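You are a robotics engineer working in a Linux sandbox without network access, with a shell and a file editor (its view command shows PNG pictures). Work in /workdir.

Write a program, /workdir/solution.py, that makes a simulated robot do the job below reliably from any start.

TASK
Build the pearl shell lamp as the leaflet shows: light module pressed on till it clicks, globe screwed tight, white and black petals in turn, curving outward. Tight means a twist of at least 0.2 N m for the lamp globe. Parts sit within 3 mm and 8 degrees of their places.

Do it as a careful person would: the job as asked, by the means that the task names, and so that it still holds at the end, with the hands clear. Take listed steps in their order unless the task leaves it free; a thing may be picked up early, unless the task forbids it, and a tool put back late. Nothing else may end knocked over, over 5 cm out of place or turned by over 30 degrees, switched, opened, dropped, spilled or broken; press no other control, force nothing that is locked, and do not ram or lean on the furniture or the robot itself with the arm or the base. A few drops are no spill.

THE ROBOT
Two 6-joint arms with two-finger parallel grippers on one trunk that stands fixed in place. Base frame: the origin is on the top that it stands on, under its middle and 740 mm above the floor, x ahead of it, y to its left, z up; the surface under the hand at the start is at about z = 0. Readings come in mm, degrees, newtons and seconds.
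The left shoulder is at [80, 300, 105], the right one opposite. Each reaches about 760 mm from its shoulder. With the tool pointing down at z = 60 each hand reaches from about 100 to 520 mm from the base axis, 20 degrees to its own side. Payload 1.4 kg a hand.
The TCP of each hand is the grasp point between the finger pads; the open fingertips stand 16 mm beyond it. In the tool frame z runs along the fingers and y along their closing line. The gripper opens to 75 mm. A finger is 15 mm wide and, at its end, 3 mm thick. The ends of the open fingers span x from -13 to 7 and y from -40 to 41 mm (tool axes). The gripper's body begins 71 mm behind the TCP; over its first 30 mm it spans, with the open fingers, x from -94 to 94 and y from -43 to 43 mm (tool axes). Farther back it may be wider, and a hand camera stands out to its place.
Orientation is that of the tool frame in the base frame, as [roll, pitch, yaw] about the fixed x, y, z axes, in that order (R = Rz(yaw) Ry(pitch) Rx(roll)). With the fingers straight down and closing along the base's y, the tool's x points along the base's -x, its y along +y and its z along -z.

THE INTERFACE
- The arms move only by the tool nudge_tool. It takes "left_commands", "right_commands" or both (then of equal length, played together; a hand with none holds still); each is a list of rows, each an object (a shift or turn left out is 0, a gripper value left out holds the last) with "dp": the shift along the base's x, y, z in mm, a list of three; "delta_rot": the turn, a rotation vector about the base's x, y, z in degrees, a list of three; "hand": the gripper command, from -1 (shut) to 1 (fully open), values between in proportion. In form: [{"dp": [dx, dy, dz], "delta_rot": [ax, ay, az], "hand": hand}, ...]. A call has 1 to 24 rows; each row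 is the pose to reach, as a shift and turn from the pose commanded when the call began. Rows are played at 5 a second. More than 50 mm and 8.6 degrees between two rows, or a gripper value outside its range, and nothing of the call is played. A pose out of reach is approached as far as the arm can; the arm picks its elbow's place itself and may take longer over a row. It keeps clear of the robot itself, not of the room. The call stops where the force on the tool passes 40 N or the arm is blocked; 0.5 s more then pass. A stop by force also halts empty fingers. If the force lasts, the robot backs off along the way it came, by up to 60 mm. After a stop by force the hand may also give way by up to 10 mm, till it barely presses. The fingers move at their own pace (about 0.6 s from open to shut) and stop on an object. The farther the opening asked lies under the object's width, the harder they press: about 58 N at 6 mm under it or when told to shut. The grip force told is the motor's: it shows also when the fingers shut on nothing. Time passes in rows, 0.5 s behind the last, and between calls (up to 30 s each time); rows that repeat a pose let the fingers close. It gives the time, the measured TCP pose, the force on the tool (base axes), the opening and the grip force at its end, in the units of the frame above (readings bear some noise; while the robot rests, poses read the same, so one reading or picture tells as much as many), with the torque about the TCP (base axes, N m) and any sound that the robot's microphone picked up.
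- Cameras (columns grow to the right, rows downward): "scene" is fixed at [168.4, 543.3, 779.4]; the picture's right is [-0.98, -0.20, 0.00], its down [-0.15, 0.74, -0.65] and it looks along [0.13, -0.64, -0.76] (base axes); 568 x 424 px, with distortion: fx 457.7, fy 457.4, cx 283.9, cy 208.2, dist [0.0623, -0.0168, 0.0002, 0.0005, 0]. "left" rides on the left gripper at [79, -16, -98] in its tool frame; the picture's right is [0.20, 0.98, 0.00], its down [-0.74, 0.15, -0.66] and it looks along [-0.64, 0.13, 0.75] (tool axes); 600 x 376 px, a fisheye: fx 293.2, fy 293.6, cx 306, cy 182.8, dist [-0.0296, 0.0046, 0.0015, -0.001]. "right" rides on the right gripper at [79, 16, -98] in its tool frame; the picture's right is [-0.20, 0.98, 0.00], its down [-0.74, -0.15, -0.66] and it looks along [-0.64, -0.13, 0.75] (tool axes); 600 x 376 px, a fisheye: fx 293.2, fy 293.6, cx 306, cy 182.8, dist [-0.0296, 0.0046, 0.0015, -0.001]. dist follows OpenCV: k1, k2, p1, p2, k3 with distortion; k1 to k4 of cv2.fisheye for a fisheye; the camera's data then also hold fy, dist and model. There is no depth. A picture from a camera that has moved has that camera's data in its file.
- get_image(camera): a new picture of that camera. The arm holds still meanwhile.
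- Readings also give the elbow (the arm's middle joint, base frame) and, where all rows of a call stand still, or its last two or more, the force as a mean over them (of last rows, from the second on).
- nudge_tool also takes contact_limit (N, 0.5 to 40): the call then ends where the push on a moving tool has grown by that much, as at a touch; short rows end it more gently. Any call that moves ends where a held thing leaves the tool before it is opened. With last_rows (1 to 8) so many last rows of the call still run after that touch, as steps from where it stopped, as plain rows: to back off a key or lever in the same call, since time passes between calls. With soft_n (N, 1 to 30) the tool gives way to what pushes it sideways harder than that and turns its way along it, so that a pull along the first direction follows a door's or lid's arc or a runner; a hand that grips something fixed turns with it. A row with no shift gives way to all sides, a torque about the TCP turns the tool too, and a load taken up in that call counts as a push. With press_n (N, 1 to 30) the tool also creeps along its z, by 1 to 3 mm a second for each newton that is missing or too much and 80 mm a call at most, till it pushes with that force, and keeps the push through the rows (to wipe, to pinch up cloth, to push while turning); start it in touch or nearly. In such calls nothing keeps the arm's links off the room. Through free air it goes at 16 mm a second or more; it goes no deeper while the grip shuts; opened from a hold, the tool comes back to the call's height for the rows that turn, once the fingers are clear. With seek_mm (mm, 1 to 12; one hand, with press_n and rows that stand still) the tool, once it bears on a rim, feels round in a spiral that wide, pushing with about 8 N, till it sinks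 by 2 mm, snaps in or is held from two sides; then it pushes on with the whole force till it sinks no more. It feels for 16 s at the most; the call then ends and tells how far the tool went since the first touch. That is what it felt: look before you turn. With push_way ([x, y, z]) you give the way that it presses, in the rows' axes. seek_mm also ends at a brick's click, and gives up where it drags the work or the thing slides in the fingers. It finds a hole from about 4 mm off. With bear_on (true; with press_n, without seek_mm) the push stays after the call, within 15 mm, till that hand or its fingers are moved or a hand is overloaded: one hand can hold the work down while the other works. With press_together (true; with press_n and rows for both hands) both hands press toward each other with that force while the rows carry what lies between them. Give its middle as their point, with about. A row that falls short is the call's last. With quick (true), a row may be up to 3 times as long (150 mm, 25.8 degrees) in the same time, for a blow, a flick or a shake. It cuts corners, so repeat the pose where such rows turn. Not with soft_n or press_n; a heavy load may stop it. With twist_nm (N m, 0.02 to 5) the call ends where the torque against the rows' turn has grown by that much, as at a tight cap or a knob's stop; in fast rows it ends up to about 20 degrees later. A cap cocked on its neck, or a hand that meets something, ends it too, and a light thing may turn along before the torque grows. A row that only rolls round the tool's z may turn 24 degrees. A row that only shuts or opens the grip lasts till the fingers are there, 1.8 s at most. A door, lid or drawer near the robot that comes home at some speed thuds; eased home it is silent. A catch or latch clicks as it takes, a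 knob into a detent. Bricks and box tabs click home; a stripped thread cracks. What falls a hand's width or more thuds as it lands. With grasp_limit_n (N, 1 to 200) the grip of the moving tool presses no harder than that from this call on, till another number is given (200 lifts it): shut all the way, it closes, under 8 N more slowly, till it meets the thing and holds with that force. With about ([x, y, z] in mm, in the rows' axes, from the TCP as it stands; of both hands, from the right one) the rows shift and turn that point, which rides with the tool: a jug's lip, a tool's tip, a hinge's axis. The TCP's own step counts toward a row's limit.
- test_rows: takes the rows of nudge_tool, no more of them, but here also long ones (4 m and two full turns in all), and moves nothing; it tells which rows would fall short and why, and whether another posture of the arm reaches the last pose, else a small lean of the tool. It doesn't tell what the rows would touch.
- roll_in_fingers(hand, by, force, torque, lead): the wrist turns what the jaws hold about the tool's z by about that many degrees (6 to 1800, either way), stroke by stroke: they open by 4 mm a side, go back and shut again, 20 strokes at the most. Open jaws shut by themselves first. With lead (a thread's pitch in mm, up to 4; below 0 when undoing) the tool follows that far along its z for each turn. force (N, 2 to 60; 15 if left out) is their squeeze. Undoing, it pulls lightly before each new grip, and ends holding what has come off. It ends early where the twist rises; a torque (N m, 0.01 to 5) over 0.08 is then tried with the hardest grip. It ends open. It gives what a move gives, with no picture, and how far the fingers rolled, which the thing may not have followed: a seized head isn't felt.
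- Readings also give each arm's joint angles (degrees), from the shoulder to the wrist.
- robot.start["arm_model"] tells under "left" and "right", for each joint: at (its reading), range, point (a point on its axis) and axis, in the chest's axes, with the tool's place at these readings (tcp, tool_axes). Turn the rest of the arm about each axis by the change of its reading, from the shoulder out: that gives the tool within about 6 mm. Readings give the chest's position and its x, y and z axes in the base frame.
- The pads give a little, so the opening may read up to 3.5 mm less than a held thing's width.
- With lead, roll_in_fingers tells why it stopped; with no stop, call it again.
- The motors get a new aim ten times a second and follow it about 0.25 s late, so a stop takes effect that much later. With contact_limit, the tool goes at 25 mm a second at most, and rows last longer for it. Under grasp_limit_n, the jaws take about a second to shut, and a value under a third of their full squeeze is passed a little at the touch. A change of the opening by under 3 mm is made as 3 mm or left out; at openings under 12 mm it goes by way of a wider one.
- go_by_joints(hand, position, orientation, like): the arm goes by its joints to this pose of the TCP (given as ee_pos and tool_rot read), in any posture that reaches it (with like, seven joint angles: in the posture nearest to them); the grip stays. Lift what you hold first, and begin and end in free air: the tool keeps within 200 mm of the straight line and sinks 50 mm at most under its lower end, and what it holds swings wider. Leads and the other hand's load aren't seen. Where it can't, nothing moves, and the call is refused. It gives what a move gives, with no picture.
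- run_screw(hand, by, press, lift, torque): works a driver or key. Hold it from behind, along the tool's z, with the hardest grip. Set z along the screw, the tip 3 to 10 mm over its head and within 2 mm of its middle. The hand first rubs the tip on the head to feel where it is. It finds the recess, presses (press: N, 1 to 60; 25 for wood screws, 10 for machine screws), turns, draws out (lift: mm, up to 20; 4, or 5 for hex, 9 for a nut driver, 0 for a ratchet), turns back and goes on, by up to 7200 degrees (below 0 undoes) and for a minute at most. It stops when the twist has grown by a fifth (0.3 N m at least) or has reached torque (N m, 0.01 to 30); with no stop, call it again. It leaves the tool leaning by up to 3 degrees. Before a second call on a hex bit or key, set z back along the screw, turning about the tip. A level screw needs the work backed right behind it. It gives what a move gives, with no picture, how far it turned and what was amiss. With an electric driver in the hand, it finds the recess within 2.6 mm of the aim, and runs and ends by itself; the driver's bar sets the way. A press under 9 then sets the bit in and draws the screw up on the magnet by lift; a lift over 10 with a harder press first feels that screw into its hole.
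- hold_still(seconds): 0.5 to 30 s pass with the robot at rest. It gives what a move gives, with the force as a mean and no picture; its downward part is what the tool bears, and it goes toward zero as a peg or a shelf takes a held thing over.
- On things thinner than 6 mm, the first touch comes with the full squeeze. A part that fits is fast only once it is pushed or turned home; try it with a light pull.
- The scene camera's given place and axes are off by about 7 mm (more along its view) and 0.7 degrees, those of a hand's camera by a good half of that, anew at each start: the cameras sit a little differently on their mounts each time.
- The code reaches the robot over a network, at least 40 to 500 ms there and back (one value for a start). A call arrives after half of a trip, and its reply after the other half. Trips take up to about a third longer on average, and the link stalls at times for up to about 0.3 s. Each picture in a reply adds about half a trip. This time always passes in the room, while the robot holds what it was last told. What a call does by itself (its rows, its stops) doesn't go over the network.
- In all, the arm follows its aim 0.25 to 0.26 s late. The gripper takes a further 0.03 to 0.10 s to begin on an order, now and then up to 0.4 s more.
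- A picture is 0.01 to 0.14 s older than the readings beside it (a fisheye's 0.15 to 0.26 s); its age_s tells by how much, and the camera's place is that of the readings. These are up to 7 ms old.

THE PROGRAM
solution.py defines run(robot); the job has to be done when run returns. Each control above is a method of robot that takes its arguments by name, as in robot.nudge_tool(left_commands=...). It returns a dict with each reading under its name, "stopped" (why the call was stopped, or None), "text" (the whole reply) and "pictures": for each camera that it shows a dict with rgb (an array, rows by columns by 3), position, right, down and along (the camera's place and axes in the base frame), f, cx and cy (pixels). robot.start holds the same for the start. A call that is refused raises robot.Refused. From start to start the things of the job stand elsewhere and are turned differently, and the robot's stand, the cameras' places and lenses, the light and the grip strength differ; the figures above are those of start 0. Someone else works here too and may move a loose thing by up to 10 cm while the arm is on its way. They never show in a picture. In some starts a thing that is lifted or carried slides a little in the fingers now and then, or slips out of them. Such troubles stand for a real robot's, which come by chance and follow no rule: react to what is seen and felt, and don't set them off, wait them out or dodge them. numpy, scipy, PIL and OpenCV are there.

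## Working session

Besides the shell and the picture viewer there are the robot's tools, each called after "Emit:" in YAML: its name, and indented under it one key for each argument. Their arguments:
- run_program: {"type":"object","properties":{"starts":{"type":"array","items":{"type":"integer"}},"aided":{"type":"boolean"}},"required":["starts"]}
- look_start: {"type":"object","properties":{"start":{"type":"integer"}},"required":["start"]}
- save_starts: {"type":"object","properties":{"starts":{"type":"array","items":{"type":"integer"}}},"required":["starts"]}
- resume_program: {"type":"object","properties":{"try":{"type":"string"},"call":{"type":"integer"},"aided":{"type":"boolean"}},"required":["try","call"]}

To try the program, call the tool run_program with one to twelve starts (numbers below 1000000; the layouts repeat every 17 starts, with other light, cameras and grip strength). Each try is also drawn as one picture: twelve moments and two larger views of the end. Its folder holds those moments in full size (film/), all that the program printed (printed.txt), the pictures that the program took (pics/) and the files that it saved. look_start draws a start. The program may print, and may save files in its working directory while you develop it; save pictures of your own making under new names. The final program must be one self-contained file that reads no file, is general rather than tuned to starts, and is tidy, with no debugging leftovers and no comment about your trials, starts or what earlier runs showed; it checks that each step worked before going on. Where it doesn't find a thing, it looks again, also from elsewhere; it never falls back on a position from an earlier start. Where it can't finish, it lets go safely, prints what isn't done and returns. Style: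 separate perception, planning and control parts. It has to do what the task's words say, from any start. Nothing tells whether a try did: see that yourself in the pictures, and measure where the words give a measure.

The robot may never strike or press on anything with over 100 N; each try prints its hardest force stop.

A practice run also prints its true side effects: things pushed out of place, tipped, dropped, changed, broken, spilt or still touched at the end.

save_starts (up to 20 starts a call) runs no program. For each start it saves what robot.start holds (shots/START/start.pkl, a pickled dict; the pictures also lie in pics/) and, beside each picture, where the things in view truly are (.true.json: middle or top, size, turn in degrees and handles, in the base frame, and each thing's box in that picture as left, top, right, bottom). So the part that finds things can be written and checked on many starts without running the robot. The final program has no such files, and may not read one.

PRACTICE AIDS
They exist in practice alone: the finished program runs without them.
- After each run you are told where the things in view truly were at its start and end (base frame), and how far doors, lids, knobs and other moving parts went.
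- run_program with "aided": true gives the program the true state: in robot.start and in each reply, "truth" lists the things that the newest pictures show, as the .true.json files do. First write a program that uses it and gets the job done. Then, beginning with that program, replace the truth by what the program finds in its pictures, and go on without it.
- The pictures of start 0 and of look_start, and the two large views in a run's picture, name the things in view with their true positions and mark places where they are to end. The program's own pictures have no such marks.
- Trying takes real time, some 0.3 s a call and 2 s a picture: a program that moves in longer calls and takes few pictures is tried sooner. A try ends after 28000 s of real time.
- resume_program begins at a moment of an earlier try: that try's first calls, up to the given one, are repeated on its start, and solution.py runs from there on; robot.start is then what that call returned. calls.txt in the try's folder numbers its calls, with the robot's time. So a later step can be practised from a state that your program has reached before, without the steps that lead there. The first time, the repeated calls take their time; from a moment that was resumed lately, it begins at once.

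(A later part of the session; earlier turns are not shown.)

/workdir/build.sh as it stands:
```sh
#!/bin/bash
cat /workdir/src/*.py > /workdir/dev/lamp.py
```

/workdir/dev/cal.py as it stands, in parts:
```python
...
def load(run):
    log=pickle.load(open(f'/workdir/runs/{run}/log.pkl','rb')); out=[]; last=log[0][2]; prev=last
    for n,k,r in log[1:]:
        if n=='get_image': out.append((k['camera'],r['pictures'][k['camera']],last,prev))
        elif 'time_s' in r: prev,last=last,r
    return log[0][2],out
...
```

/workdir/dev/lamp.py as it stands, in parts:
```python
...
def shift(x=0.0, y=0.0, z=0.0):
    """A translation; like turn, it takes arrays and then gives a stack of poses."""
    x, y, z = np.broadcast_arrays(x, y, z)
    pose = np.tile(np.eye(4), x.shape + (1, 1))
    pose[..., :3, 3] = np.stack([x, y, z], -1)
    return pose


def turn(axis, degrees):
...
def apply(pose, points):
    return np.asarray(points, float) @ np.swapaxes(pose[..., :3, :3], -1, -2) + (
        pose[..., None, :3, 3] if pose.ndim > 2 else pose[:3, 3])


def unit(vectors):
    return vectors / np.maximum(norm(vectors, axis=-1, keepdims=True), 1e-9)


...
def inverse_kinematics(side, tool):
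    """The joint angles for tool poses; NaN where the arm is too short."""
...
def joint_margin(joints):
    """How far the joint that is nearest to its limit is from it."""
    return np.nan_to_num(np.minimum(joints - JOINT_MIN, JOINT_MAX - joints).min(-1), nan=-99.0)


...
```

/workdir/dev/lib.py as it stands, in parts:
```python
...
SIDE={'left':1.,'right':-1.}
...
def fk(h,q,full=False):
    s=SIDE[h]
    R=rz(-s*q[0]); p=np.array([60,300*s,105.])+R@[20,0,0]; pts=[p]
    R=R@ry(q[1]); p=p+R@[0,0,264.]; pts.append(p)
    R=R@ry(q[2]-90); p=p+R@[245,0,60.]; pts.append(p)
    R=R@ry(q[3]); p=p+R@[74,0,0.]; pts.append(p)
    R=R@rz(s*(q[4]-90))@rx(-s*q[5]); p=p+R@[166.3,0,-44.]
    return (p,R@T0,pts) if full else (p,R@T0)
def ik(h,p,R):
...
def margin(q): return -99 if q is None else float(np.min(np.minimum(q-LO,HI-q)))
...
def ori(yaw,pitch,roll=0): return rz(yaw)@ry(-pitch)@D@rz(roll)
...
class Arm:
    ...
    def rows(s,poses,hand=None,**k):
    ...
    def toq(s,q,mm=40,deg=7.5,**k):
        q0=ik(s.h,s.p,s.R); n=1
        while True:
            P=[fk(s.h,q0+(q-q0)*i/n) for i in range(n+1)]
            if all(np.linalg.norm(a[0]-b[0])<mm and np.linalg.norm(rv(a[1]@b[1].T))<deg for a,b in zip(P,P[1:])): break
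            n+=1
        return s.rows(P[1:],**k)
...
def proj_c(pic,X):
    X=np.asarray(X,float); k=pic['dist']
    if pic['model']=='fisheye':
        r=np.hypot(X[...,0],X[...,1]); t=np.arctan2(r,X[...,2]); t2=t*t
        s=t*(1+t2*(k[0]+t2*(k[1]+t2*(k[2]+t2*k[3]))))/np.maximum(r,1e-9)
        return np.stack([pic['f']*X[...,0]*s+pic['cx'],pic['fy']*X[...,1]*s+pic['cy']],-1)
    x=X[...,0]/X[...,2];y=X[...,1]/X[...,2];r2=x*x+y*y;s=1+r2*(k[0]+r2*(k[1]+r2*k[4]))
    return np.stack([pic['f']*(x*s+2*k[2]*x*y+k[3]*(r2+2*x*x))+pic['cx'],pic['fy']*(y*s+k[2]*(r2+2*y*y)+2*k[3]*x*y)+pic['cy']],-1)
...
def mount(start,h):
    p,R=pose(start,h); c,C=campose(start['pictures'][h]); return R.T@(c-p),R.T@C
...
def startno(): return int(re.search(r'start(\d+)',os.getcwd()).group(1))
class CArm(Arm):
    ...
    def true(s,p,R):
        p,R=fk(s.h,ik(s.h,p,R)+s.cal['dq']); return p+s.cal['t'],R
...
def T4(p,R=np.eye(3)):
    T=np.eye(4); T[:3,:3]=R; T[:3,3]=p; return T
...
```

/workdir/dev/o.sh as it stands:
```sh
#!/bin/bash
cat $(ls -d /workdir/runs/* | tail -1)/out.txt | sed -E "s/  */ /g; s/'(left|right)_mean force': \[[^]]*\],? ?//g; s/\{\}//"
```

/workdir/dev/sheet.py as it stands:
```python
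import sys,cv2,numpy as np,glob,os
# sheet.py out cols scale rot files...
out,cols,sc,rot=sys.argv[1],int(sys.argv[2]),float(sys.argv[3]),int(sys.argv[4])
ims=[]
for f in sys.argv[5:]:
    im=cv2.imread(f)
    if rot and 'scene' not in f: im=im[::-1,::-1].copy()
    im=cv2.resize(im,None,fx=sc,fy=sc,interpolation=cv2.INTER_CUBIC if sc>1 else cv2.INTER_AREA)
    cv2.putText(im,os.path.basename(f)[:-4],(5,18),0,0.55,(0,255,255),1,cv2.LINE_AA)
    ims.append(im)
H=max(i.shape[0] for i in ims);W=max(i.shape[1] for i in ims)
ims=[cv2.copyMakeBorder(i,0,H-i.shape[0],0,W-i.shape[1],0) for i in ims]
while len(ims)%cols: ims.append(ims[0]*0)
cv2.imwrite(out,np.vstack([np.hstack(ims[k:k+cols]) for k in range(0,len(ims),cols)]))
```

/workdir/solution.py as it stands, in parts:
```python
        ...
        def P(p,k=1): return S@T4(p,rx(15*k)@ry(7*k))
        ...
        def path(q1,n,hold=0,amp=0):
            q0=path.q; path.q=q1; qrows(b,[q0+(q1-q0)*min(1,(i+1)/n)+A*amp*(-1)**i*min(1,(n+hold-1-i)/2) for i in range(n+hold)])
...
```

```bash
cd /workdir; bash dev/o.sh | cut -c1-330
```

```text
in 0 [0. 0. 0.]|
0.3 [0 0] down 13 [-2.1 1.2 12.1]| 11 [-1.7 0.8 10.6]|HOME 0 [-0.7 0.9 -0.5]|0 [301.0, 53.0]
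0.3 [0 2] down 16 [-1.5 2.5 14.6]| 16 [-1.6 0.6 14.3]| 12 [ 0.4 0.2 10.8]|HOME 0 [ 0.3 1. -0.3]|1 [301.0, 53.0]
0.3 [2 2] down 16 [-0.6 2.9 14.8]| 16 [-1.2 1.4 14.3]| 12 [ 0.9 0.3 10.4]|HOME 0 [ 0.1 0.9 -0.4]|1 [301.0, 53.0]
0.3 [-2 2] down 16 [-4. 3.8 14.8]| 16 [-4. 2.3 14.6]| 16 [-2.1 1.6 14.3]| 16 [-1.2 1.2 14.1]| 12 [ 2.8 0.1 11. ]| 12 [ 2.8 0.6 10.5]|HOME 0 [ 0.8 0.7 -0.3]|2 [301.0, 53.0]
0.3 [0. 3.5] down 16 [-2.1 4.2 14.5]| 16 [-1.7 2.8 14.6]| 16 [-1. 2.2 14.1]| 16 [ 0.9 1. 13.9]| 16 [ 2.2 0.6 13.8]| 12 [ 1.2 0.1 10.8]|HOME 0 [-1. 0.7 -0.9]|1 [301.0, 53.0]
0.3 [ 2 -1] down 16 [-0.2 0.7 14.8]| 16 [-0.4 -0.8 14.2]| 16 [ 0.8 -1.2 14.5]| 16 [ 0.9 -1.6 14.5]| 16 [ 2.3 -1.7 14.2]| 16 [ 3.5 -1.9 14.1]| 16 [ 3.8 -2.5 14.5]| 16 [ 4.1 -2.7 14.5]| 16 [ 4.9 -3.1 14.4]| 16 [ 5.5 -3.2 14.1]| 16 [ 5.9 -3.2 14. ]|HOME 14 [ 1.4 -3. 8.3]|1 [301.0, 53.0]
0.3 [-2 -1] down 16 [-4.4 1.5 14. ]| 11 [-2.6 0.6 10.1]|HOME 0 [-0.8 0.5 -0.9]|0 [301.0, 53.0]
0 [0 0] down 16 [-2.3 2.4 13.9]| 16 [-2.4 1. 14. ]| 14 [-0.4 -0.8 11.7]| 14 [ 0.4 -0.7 11.7]| 13 [ 1.5 -0.6 11.5]| 12 [ 1.5 -0.2 10.1]|HOME 0 [ 0.2 0.7 -0.8]|1 [301.0, 53.0]
0 [0 2] down 16 [-1. 3. 14.1]| 16 [-1.3 1.3 14. ]| 16 [-0.1 0.6 13.4]| 14 [ 0.3 -1. 12.6]| 14 [ 1.3 -1.2 12. ]| 14 [ 2. -1.1 11.8]| 14 [ 2.2 -1.1 11.8]| 14 [ 2.8 -1. 11.7]| 14 [ 3.3 -0.8 11.7]| 14 [ 3.7 -0.9 11.5]| 13 [ 4.4 -0.7 11.2]|HOME 0 [ 1.9 0.3 -0.9]|3 [301.0, 54.0]
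0 [2 2] down 16 [-0.1 4.9 14.2]| 16 [ 0.5 3.9 14.1]| 16 [ 2.4 3.6 14. ]| 16 [ 3. 3.4 13.7]| 16 [ 3. 3.3 13.7]| 16 [ 3.5 3.1 13.6]| 16 [ 4.5 3.1 13.6]| 16 [ 5.4 2.9 13.4]| 16 [ 6.3 2.9 13.3]| 16 [ 6.9 2.7 13.7]| 16 [ 7. 2.9 13.7]|HOME 14 [3. 2.6 7.3]|2 [301.0, 54.0]
0 [-2 2] down 16 [-2.8 3.2 13.6]| 16 [-2.6 2. 13.6]| 16 [-0.1 1.6 12.9]| 16 [ 0.5 0.8 12.9]| 14 [ 2.3 -0.6 11.3]| 12 [ 2.4 -0.3 9.5]|HOME 0 [ 1.1 0.2 -1.3]|1 [301.0, 54.0]
0 [0. 3.5] down 16 [-0.8 6.2 14.1]| 16 [-0.3 5.2 14. ]| 16 [ 1.3 5.1 13.6]| 16 [ 2. 5.1 13.4]| 16 [ 2.5 4.4 13.4]| 16 [ 3.1 4. 13.5]| 16 [ 3.7 3.5 13.7]| 16 [ 5. 3.4 13.5]| 16 [ 6. 2.8 13.4]| 16 [ 7.1 2.6 13.3]| 16 [ 3.2 2.8 14.1]|HOME 14 [1.9 2.5 7.2]|2 [302.0, 54.0]
0 [ 2 -1] down 16 [ 0.8 1.1 14.1]| 16 [ 1.9 0. 13.9]| 16 [ 2.1 0.1 13.7]| 16 [ 3.5 -0.6 13.9]| 16 [ 4.2 -0.7 13.7]| 16 [ 4.9 -0.7 13.6]| 16 [ 5.2 -1. 13.5]| 16 [ 5.9 -1.5 13.5]| 16 [ 7.1 -2.2 13.2]| 16 [ 8.5 -2.2 13.3]| 16 [10.2 -3.1 13.3]|HOME 14 [ 6. -3.6 7.7]|3 [302.0, 54.0]
0 [-2 -1] down 16 [-2.8 1.3 13.3]| 14 [-1.7 -1.2 11.7]| 14 [-0. -1. 11.6]| 14 [-0.1 -1.1 11.2]| 12 [ 2.3 -0.7 9.3]|HOME 1 [ 1.7 -0.1 -1. ]|1 [302.0, 54.0]
```

```bash
cd /workdir
cp solution.py dev/exp_insert.py; rm -f view/a.png; ls shots/0/pics; python dev/sheet.py a 3 0.85 1 shots/{2,4,6,7,9,11,12,15,16}/pics/000_left.png; ls view; ls runs/036_start30 runs/027_start30/pics | head -20; df -h /workdir | tail -1
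```

```text
000_left.json
000_left.png
000_left.true.json
000_right.json
000_right.png
000_right.true.json
000_scene.json
000_scene.png
000_scene.true.json
b.png
m0.png
m1.png
m2.png
runs/027_start30/pics:
335_right.json
335_right.png
340_right.json
340_right.png
351_right.json
351_right.png

runs/036_start30:
calls.txt
film
film.png
log.pkl
out.txt
printed.txt
solution.py
/dev/vda        252G  2.3G   79G   3% /Traceback (most recent call last):
  File "/workdir/dev/sheet.py", line 14, in <module>
    cv2.imwrite(out,np.vstack([np.hstack(ims[k:k+cols]) for k in range(0,len(ims),cols)]))
    ~~~~~~~~~~~^^^^^^^^^^^^^^^^^^^^^^^^^^^^^^^^^^^^^^^^^^^^^^^^^^^^^^^^^^^^^^^^^^^^^^^^^^^
cv2.error: OpenCV(4.12.0) /io/opencv/modules/imgcodecs/src/loadsave.cpp:1051: error: (-2:Unspecified error) could not find a writer for the specified extension in function 'imwrite_'
```

```bash
cd /workdir; python dev/sheet.py view/a.png 3 0.85 1 shots/{2,4,6,7,9,11,12,15,16}/pics/000_left.png; cat runs/027_start30/pics/335_right.json; python -c "
import pickle; d=pickle.load(open('shots/0/start.pkl','rb')); print(d.keys()); print({k:v for k,v in d['pictures']['left'].items() if k!='rgb'})"
```

```text
{"position": [286.0, -85.4, 222.1], "right": [-0.6329, -0.6336, -0.4449], "down": [-0.7283, 0.2926, 0.6196], "along": [-0.2624, 0.7162, -0.6467], "f": 293.2, "cx": 306.0, "cy": 182.8, "fy": 293.6, "dist": [-0.0296, 0.0046, 0.0015, -0.001], "model": "fisheye", "age_s": 0.225}dict_keys(['stopped', 'text', 'time_s', 'left_ee_pos', 'left_tool_rot', 'left_ft_force', 'left_moment', 'left_finger_gap', 'left_finger_force', 'left_joint angles', 'left_elbow', 'right_ee_pos', 'right_tool_rot', 'right_ft_force', 'right_moment', 'right_finger_gap', 'right_finger_force', 'right_joint angles', 'right_elbow', 'chest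 position', 'chest axes', 'pictures', 'arm_model'])
{'position': array([321. , 280.2, 215.3]), 'right': array([-0.2088,  0.9779, -0.0117]), 'down': array([0.7324, 0.1644, 0.6608]), 'along': array([ 0.6481,  0.1294, -0.7505]), 'f': 293.2, 'cx': 306.0, 'cy': 182.8, 'fy': 293.6, 'dist': array([-0.0296,  0.0046,  0.0015, -0.001 ]), 'model': 'fisheye', 'age_s': 0.21}
```

View /workdir/view/a.png

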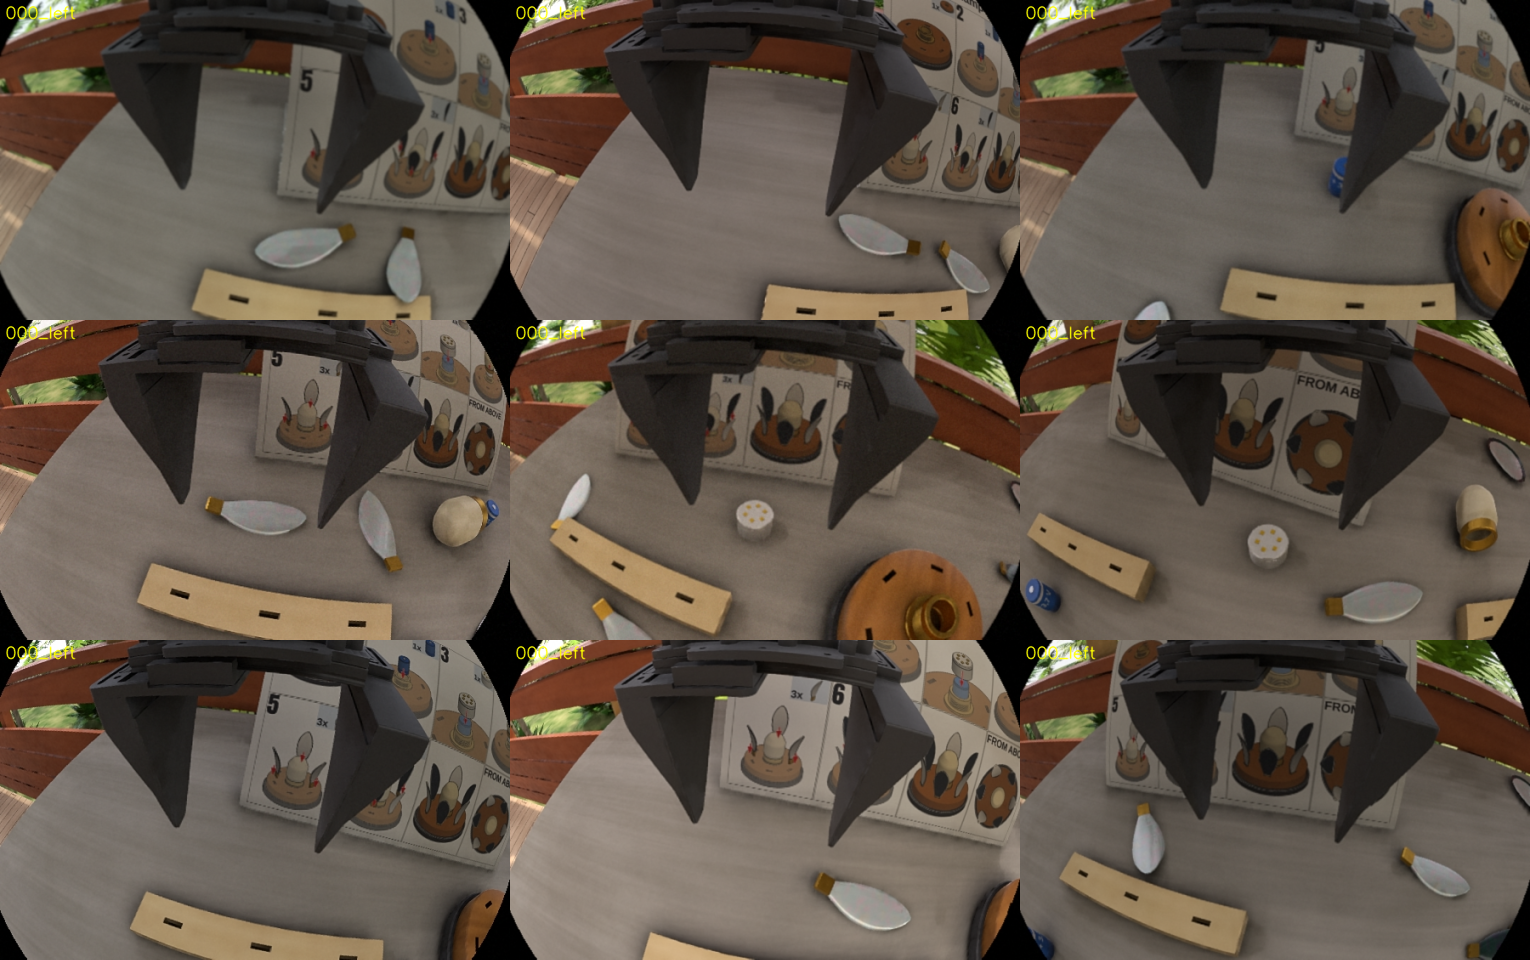

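```bash
cd /workdir; bash build.sh; cat > dev/cover.py <<'EOF'
from lamp import *
import lib,pickle
np.set_printoptions(precision=1,suppress=True,linewidth=200)
d=pickle.load(open('/workdir/shots/0/start.pkl','rb')); M=lib.T4(*lib.mount(d,'left')); pic=d['pictures']['left']
X,Y=np.meshgrid(np.arange(40,621,20),np.arange(-40,701,20)); P=np.c_[X.ravel(),Y.ravel(),X.ravel()*0+10]
r=np.hypot(P[:,0]-60,P[:,1]-300); P=P[(r>85)&(r<640)&(np.hypot(P[:,0]+10,P[:,1])>70)]
C=np.array(list(itertools.product(range(-90,91,15),range(130,400,40),(200,250,300,350),(-10,0,10,20,30,45),(-105,-90,-60,-30,0,30,60,90,105))),float)
T=shift(60,300)@turn('z',C[:,0])@shift(C[:,1],0,C[:,2])@turn('y',180-C[:,3])@turn('z',C[:,4])
q=inverse_kinematics(1,T); ok=(joint_margin(q)>10)&(T[:,0,3]<400)&(T[:,1,3]>60)
ext=apply(T,[[0,0,0],[-94,45,-80],[-94,-45,-80],[95,0,-98],[-44,0,-180]]); ok&=(np.hypot(ext[...,0]+10,ext[...,1])>130).all(1)&(ext[...,2]>150).all(1)&(ext[...,0]<470).all(1)
C,T,q=C[ok],T[ok],q[ok]; print(len(C))
def quality(T):
    cam=T@M; out=1.
    for dx,dy in ((45,0),(-45,0),(0,45),(0,-45)):
        v=(P+[dx,dy,0]-cam[:3,3]); c=v@cam[:3,:3]; u=lib.proj_c(pic,c); t=v@T[:3,:3]
        out=out*((u[:,1]>3)&(u[:,1]<373)&(u[:,0]>5)&(u[:,0]<595)&(unit(c)[:,2]>.55)&(-t[:,0]<.62*t[:,2]))
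    v=P-cam[:3,3]; D=norm(v,axis=1); return out*np.clip((-v[:,2]/D)/D**2*450**2,0,1)
Q=np.array([quality(t) for t in T],np.float32)
def val(S): return (1-np.exp(-2.0*S)).mean(-1)
for n in (6,7,8):
    ch=[]
    for it in range(n*4):
        if len(ch)==n: ch.pop(0)
        ch.append(val(Q[ch].sum(0)+Q).argmax())
    S=Q[ch].sum(0); print(n,val(S),(S>.3).mean(),(S>1).mean()); ch.sort(key=lambda i:-C[i,0]); print(np.c_[C[ch],q[ch]]); print(P[S<.3][::6,:2].tolist())
EOF
cd dev; python cover.py
```

```text
3094
6 0.77249205 0.8997214484679665 0.28969359331476324
[[  30.   250.   250.    30.   -30.   -36.3  -17.1   92.5   74.8   86.9   24.6]
 [   0.   170.   200.    30.   -30.   -10.4  -37.4  114.6   73.2   84.8   21. ]
 [   0.   290.   200.    30.     0.    -0.   -12.1  100.4   61.6   90.    -0. ]
 [ -30.   210.   200.    20.   -60.    17.6  -23.2  107.1   76.6   85.8   48.4]
 [ -45.   250.   350.    45.   -90.    26.6  -24.9   84.2   77.3   77.1   76.8]
 [ -60.   210.   300.    45.  -105.    33.3  -40.4  105.2   73.4   71.4   85.4]]
[[60, -40], [180, -40], [80, 0], [120, 180], [120, 200], [180, 240], [280, 320], [80, 400], [100, 420], [120, 440], [140, 460], [140, 480], [140, 500], [120, 520], [60, 560], [40, 600], [580, 660], [380, 700]]
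7 0.8283977 0.9405756731662024 0.42804085422469823
[[  45.   290.   200.    30.   -30.   -50.2  -13.1  101.9   61.3   87.4   25.5]
 [  30.   130.   200.    45.   -30.   -59.2  -57.7  123.8   72.8   69.8    8.4]
 [   0.   170.   200.    30.   -30.   -10.4  -37.4  114.6   73.2   84.8   21. ]
 [   0.   290.   200.    30.     0.    -0.   -12.1  100.4   61.6   90.    -0. ]
 [ -30.   210.   200.    20.   -60.    17.6  -23.2  107.1   76.6   85.8   48.4]
 [ -45.   250.   350.    45.   -90.    26.6  -24.9   84.2   77.3   77.1   76.8]
 [ -60.   210.   300.    45.  -105.    33.3  -40.4  105.2   73.4   71.4   85.4]]
[[60, -40], [180, -40], [80, 0], [120, 180], [120, 200], [180, 240], [280, 320], [80, 400], [100, 420], [40, 460], [40, 520]]
8 0.8623025 0.9526462395543176 0.5756731662024142
[[  45.   290.   200.    30.   -30.   -50.2  -13.1  101.9   61.3   87.4   25.5]
 [  30.   130.   200.    45.   -30.   -59.2  -57.7  123.8   72.8   69.8    8.4]
 [   0.   290.   200.    30.     0.    -0.   -12.1  100.4   61.6   90.    -0. ]
 [   0.   170.   200.    30.   -30.   -10.4  -37.4  114.6   73.2   84.8   21. ]
 [ -30.   170.   200.    30.     0.    30.   -36.6  113.7   72.9   90.     0. ]
 [ -30.   210.   200.    20.   -60.    17.6  -23.2  107.1   76.6   85.8   48.4]
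 [ -45.   250.   250.    30.   -90.    30.2  -24.4  101.5   73.7   82.7   77.1]
 [ -60.   210.   300.    45.  -105.    33.3  -40.4  105.2   73.4   71.4   85.4]]
[[60, -40], [60, -20], [100, 0], [200, 220], [260, 340], [100, 400], [120, 420], [60, 460], [40, 700]]
```

```bash
cd /workdir/dev; sed -i 's/joint_margin(q)>10/joint_margin(q)>6/; s/(200,250,300,350)/(160,200,250,300)/; s/for n in (6,7,8)/for n in (9,10)/; s/45,0),(-45,0),(0,45),(0,-45/35,0),(-35,0),(0,35),(0,-35/; s/range(130,400,40)/range(90,400,40)/; s/>150).all/>130).all/' cover.py; python cover.py; python - <<'EOF'
import json,glob,numpy as np
P=[]
for s in range(17):
    for t in json.load(open(f'/workdir/shots/{s}/pics/000_scene.true.json'))['things']:
        if 'leaflet' not in t['name'] and 'half' not in t['name']: P.append(t['centre'][:2])
P=np.array(P); P[:,1]=abs(P[:,1]); H=np.histogram2d(P[:,0],P[:,1],[range(50,601,50),range(0,651,50)])[0].astype(int); print(H)
EOF
```

```text
5818
9 0.93232524 0.989786443825441 0.8226555246053854
[[ 45.  210.  250.   30.  -30.  -52.8 -24.6  96.8  78.1  86.1  23.2]
 [ 45.  290.  200.   30.  -30.  -50.2 -13.1 101.9  61.3  87.4  25.5]
 [ 15.  210.  250.   30.  -60.  -29.6 -27.4 100.1  78.1  82.7  47.3]
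 [  0.   90.  160.   45.    0.   -0.  -72.  132.   75.   90.   -0. ]
 [  0.  290.  200.   30.    0.   -0.  -12.1 100.4  61.6  90.   -0. ]
 [-30.  210.  250.   30.   30.   37.8 -24.6  96.8  78.1  93.9 -23.2]
 [-45.   90.  160.   30.    0.   45.  -56.9 126.7  80.2  90.   -0. ]
 [-45.   90.  160.   45.    0.   45.  -72.  132.   75.   90.   -0. ]
 [-90.  170.  160.   10.  -60.   76.8 -24.9 115.8  79.4  87.7  47. ]]
[[40, 120], [40, 400]]
10 0.94975257 0.9944289693593314 0.8625812441968431
[[  45.   210.   250.    30.   -30.   -52.8  -24.6   96.8   78.1   86.1   23.2]
 [  45.   290.   200.    30.   -30.   -50.2  -13.1  101.9   61.3   87.4   25.5]
 [  15.    90.   160.    45.     0.   -15.   -72.   132.    75.    90.    -0. ]
 [  15.   210.   250.    30.   -60.   -29.6  -27.4  100.1   78.1   82.7   47.3]
 [  15.   210.   250.    30.  -105.   -35.   -33.9  106.8   78.6   80.2   87.5]
 [   0.   290.   200.    30.     0.    -0.   -12.1  100.4   61.6   90.    -0. ]
 [ -45.   290.   250.    20.  -105.    34.2  -10.2   88.8   81.7   86.3   94.8]
 [ -45.   290.   200.    20.    30.    49.7   -3.8   91.4   72.5   91.6  -25.6]
 [ -45.   130.   200.    30.     0.    45.   -44.3  115.4   78.9   90.    -0. ]
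 [ -60.    90.   160.    30.     0.    60.   -56.9  126.7   80.2   90.     0. ]]
[[140, 340]]
[[0 2 1 1 0 0 0 0 0 0 0 0 0]
 [2 7 3 1 0 0 1 1 0 1 0 0 0]
 [5 2 4 4 2 0 2 0 0 2 0 0 0]
 [3 1 7 3 2 2 3 1 1 0 0 0 1]
 [1 4 0 3 2 2 2 2 0 1 2 0 0]
 [2 2 6 1 1 1 2 2 1 0 2 0 0]
 [5 0 3 2 2 2 1 1 0 2 0 0 0]
 [3 1 1 6 2 0 4 1 0 3 0 1 0]
 [2 4 1 2 4 1 3 0 1 0 1 0 0]
 [1 0 0 1 1 0 0 0 3 0 0 0 0]
 [0 0 1 0 0 0 0 0 0 0 0 0 0]]
```

```bash
cd /workdir/dev; sed -i 's/ok=(joint_margin(q)>6)/ok=(q[:,1]>-48)\&(joint_margin(q)>6)/; s/for n in (9,10)/for n in (10,)/' cover.py; python cover.py; cd ..; rm -f view/a.png; python dev/sheet.py view/a.png 3 0.8 0 shots/{0,3,5,8,10,14}/pics/000_scene.png
```

```text
5081
10 0.94692296 0.9916434540389972 0.8681522748375116
[[  45.   210.   250.    30.   -30.   -52.8  -24.6   96.8   78.1   86.1   23.2]
 [  45.   290.   200.    30.   -30.   -50.2  -13.1  101.9   61.3   87.4   25.5]
 [  30.   130.   200.    30.   -30.   -45.4  -44.8  116.1   79.6   82.4   16.6]
 [   0.   210.   250.    30.     0.    -0.   -23.7   95.5   78.2   90.    -0. ]
 [   0.   330.   200.    30.     0.    -0.    -3.6   93.2   60.4   90.    -0. ]
 [ -15.   130.   200.    30.   -30.    -0.4  -44.8  116.1   79.6   82.4   16.6]
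 [ -45.   130.   200.    30.     0.    45.   -44.3  115.4   78.9   90.    -0. ]
 [ -45.   290.   300.    30.  -105.    32.8  -13.9   83.6   80.9   83.9   94.4]
 [ -45.   170.   200.    20.   -60.    29.1  -31.   110.8   80.9   84.6   45. ]
 [ -75.   210.   300.    45.   -90.    49.5  -38.   102.5   73.4   72.3   71.4]]
[[60, 20], [80, 400]]
```

View /workdir/view/a.png

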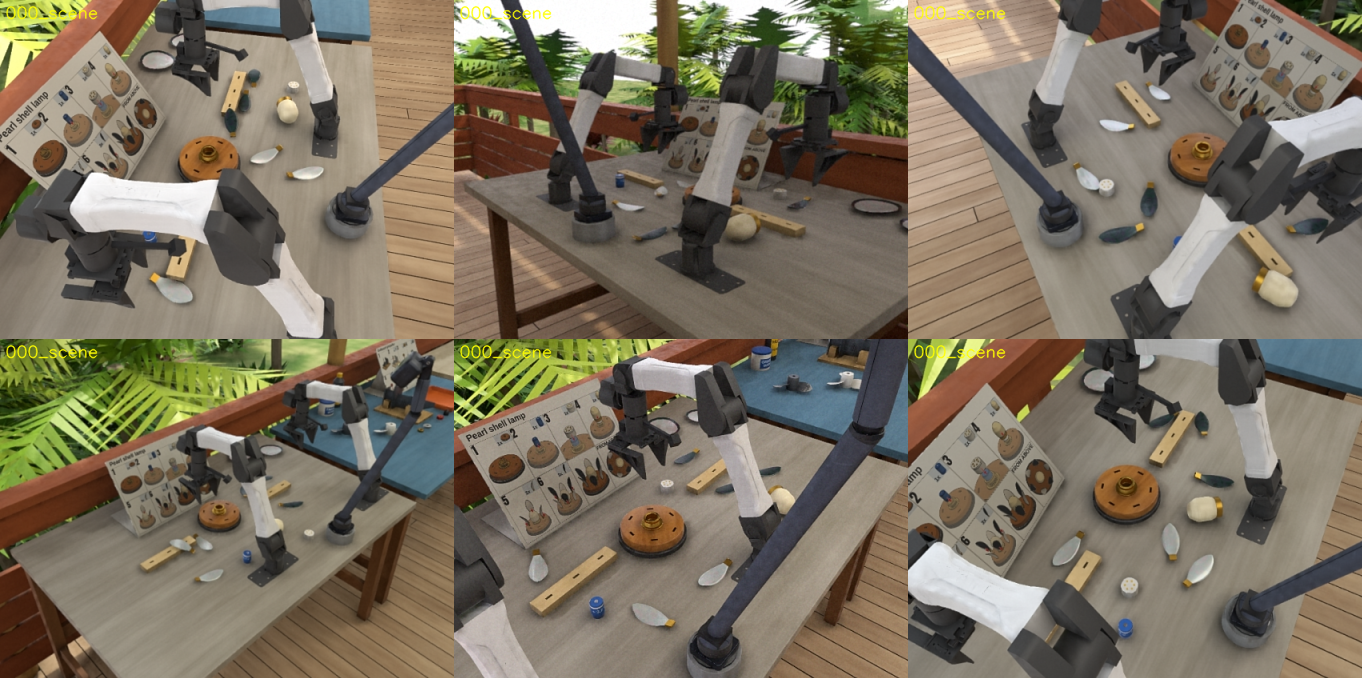

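```bash
cd /workdir; cat > dev/collect.py <<'EOF'
import sys; sys.path.insert(0,'/workdir/dev')
from lib import *
import json
SURVEY=[[-50,-13,102,61,87,25],[-53,-25,97,78,86,23],[-45,-45,116,80,82,17],[0,-45,116,80,82,17],[0,-24,96,78,90,0],[0,-4,93,60,90,0],[33,-14,84,81,84,94],[29,-31,111,81,85,45],[45,-44,115,79,90,0],[50,-38,102,73,72,71]]
PARK=np.array([-25,-25,97,70,90,0.])
def run(robot):
    things={}; rec=[]; rng=np.random.default_rng(startno())
    def note(r):
        for t in r.get('truth',[]): things[(t['name'],tuple(np.round(np.array(t['centre'])/8)))]={k:v for k,v in t.items() if k!='box'}
    note(robot.start); arms={h:Arm(robot,h) for h in SIDE}
    def look(a,tag):
        a.rows([(a.p,a.R)]*2); r=robot.get_image(camera=a.h); note(r); p=r['pictures'][a.h]
        rec.append(dict(tag=tag,h=a.h,gap=a.r[a.h+'_finger_gap'],q=a.q,cmd=ik(a.h,a.p,a.R),pic={k:v for k,v in p.items() if k!='rgb'},truth=r.get('truth')))
    for h,a in arms.items():
        for q in SURVEY: a.toq(np.array(q,float)); look(a,'survey')
        a.toq(PARK)
    B=np.array([t for t in things.values() if t['name']=='lamp base'][0]['centre'],float); B[2]=40
    def ok(h,p,R):
        q=ik(h,p,R)
        if margin(q)<6 or q[1]<-55: return None
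        E=p+np.array([[0,0,16],[-94,45,-70],[-94,-45,-70],[95,0,-98],[-44,0,-180]])@R.T
        if (E[:,2]<85).any() or (E[:,0]-.73*E[:,2]>440).any() or (np.hypot(E[:,0]+10,E[:,1])<95).any() or (E[:,1]*SIDE[h]<-170).any(): return None
        return q
    def views(h,X,n,d0,d1,pmax,dirs):
        C=[]
        for i in range(3000):
            az=np.degrees(np.arctan2(X[1]-300*SIDE[h],X[0]-60)); R=ori(az+rng.uniform(-60,60),rng.uniform(0,pmax),rng.uniform(-110,110))
            v=R@dirs; p=X-v/np.linalg.norm(v)*rng.uniform(d0,d1)-R@[79,0,-98]; q=ok(h,p,R)
            if q is not None: C.append(q)
            if len(C)>60: break
        if not C: return []
        C=np.array(C); S=[C[0]]
        for i in range(n-1): S.append(C[np.min([np.linalg.norm((C-s)*[2,1,1,1,1,.5],axis=1) for s in S],0).argmax()])
        return sorted(S,key=lambda q:q[5])
    def go(a,q):
        q0=ik(a.h,a.p,a.R)
        if any(ok(a.h,*fk(a.h,q0+(q-q0)*t)) is None for t in np.linspace(0,1,12)):
            m=np.array([q0[0],-25,97,70,90,0.]); a.toq(m); m[0]=q[0]; a.toq(m)
        a.toq(q)
    for h,a in arms.items():
        V=views(h,B,5,190,260,65,np.array([-.33,0,1])) or views(h,B,5,260,380,75,np.array([-.33,0,1]))
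        for q in V: go(a,q); look(a,'base')
        for t in list(things.values()):
            X=np.array(t['centre'],float)
            if X[1]*SIDE[h]<=0 or any(w in t['name'] for w in ('base','leaflet','half')): continue
            for q in views(h,X,2,190,215,45,np.array([-.4,0,1])): go(a,q); look(a,t['name'])
        go(a,PARK)
    pickle.dump(dict(rec=rec,things=list(things.values()),mount={h:T4(*mount(robot.start,h)) for h in SIDE}),open('data.pkl','wb'))
EOF
cp dev/collect.py solution.py
```

```text
(no output)
```

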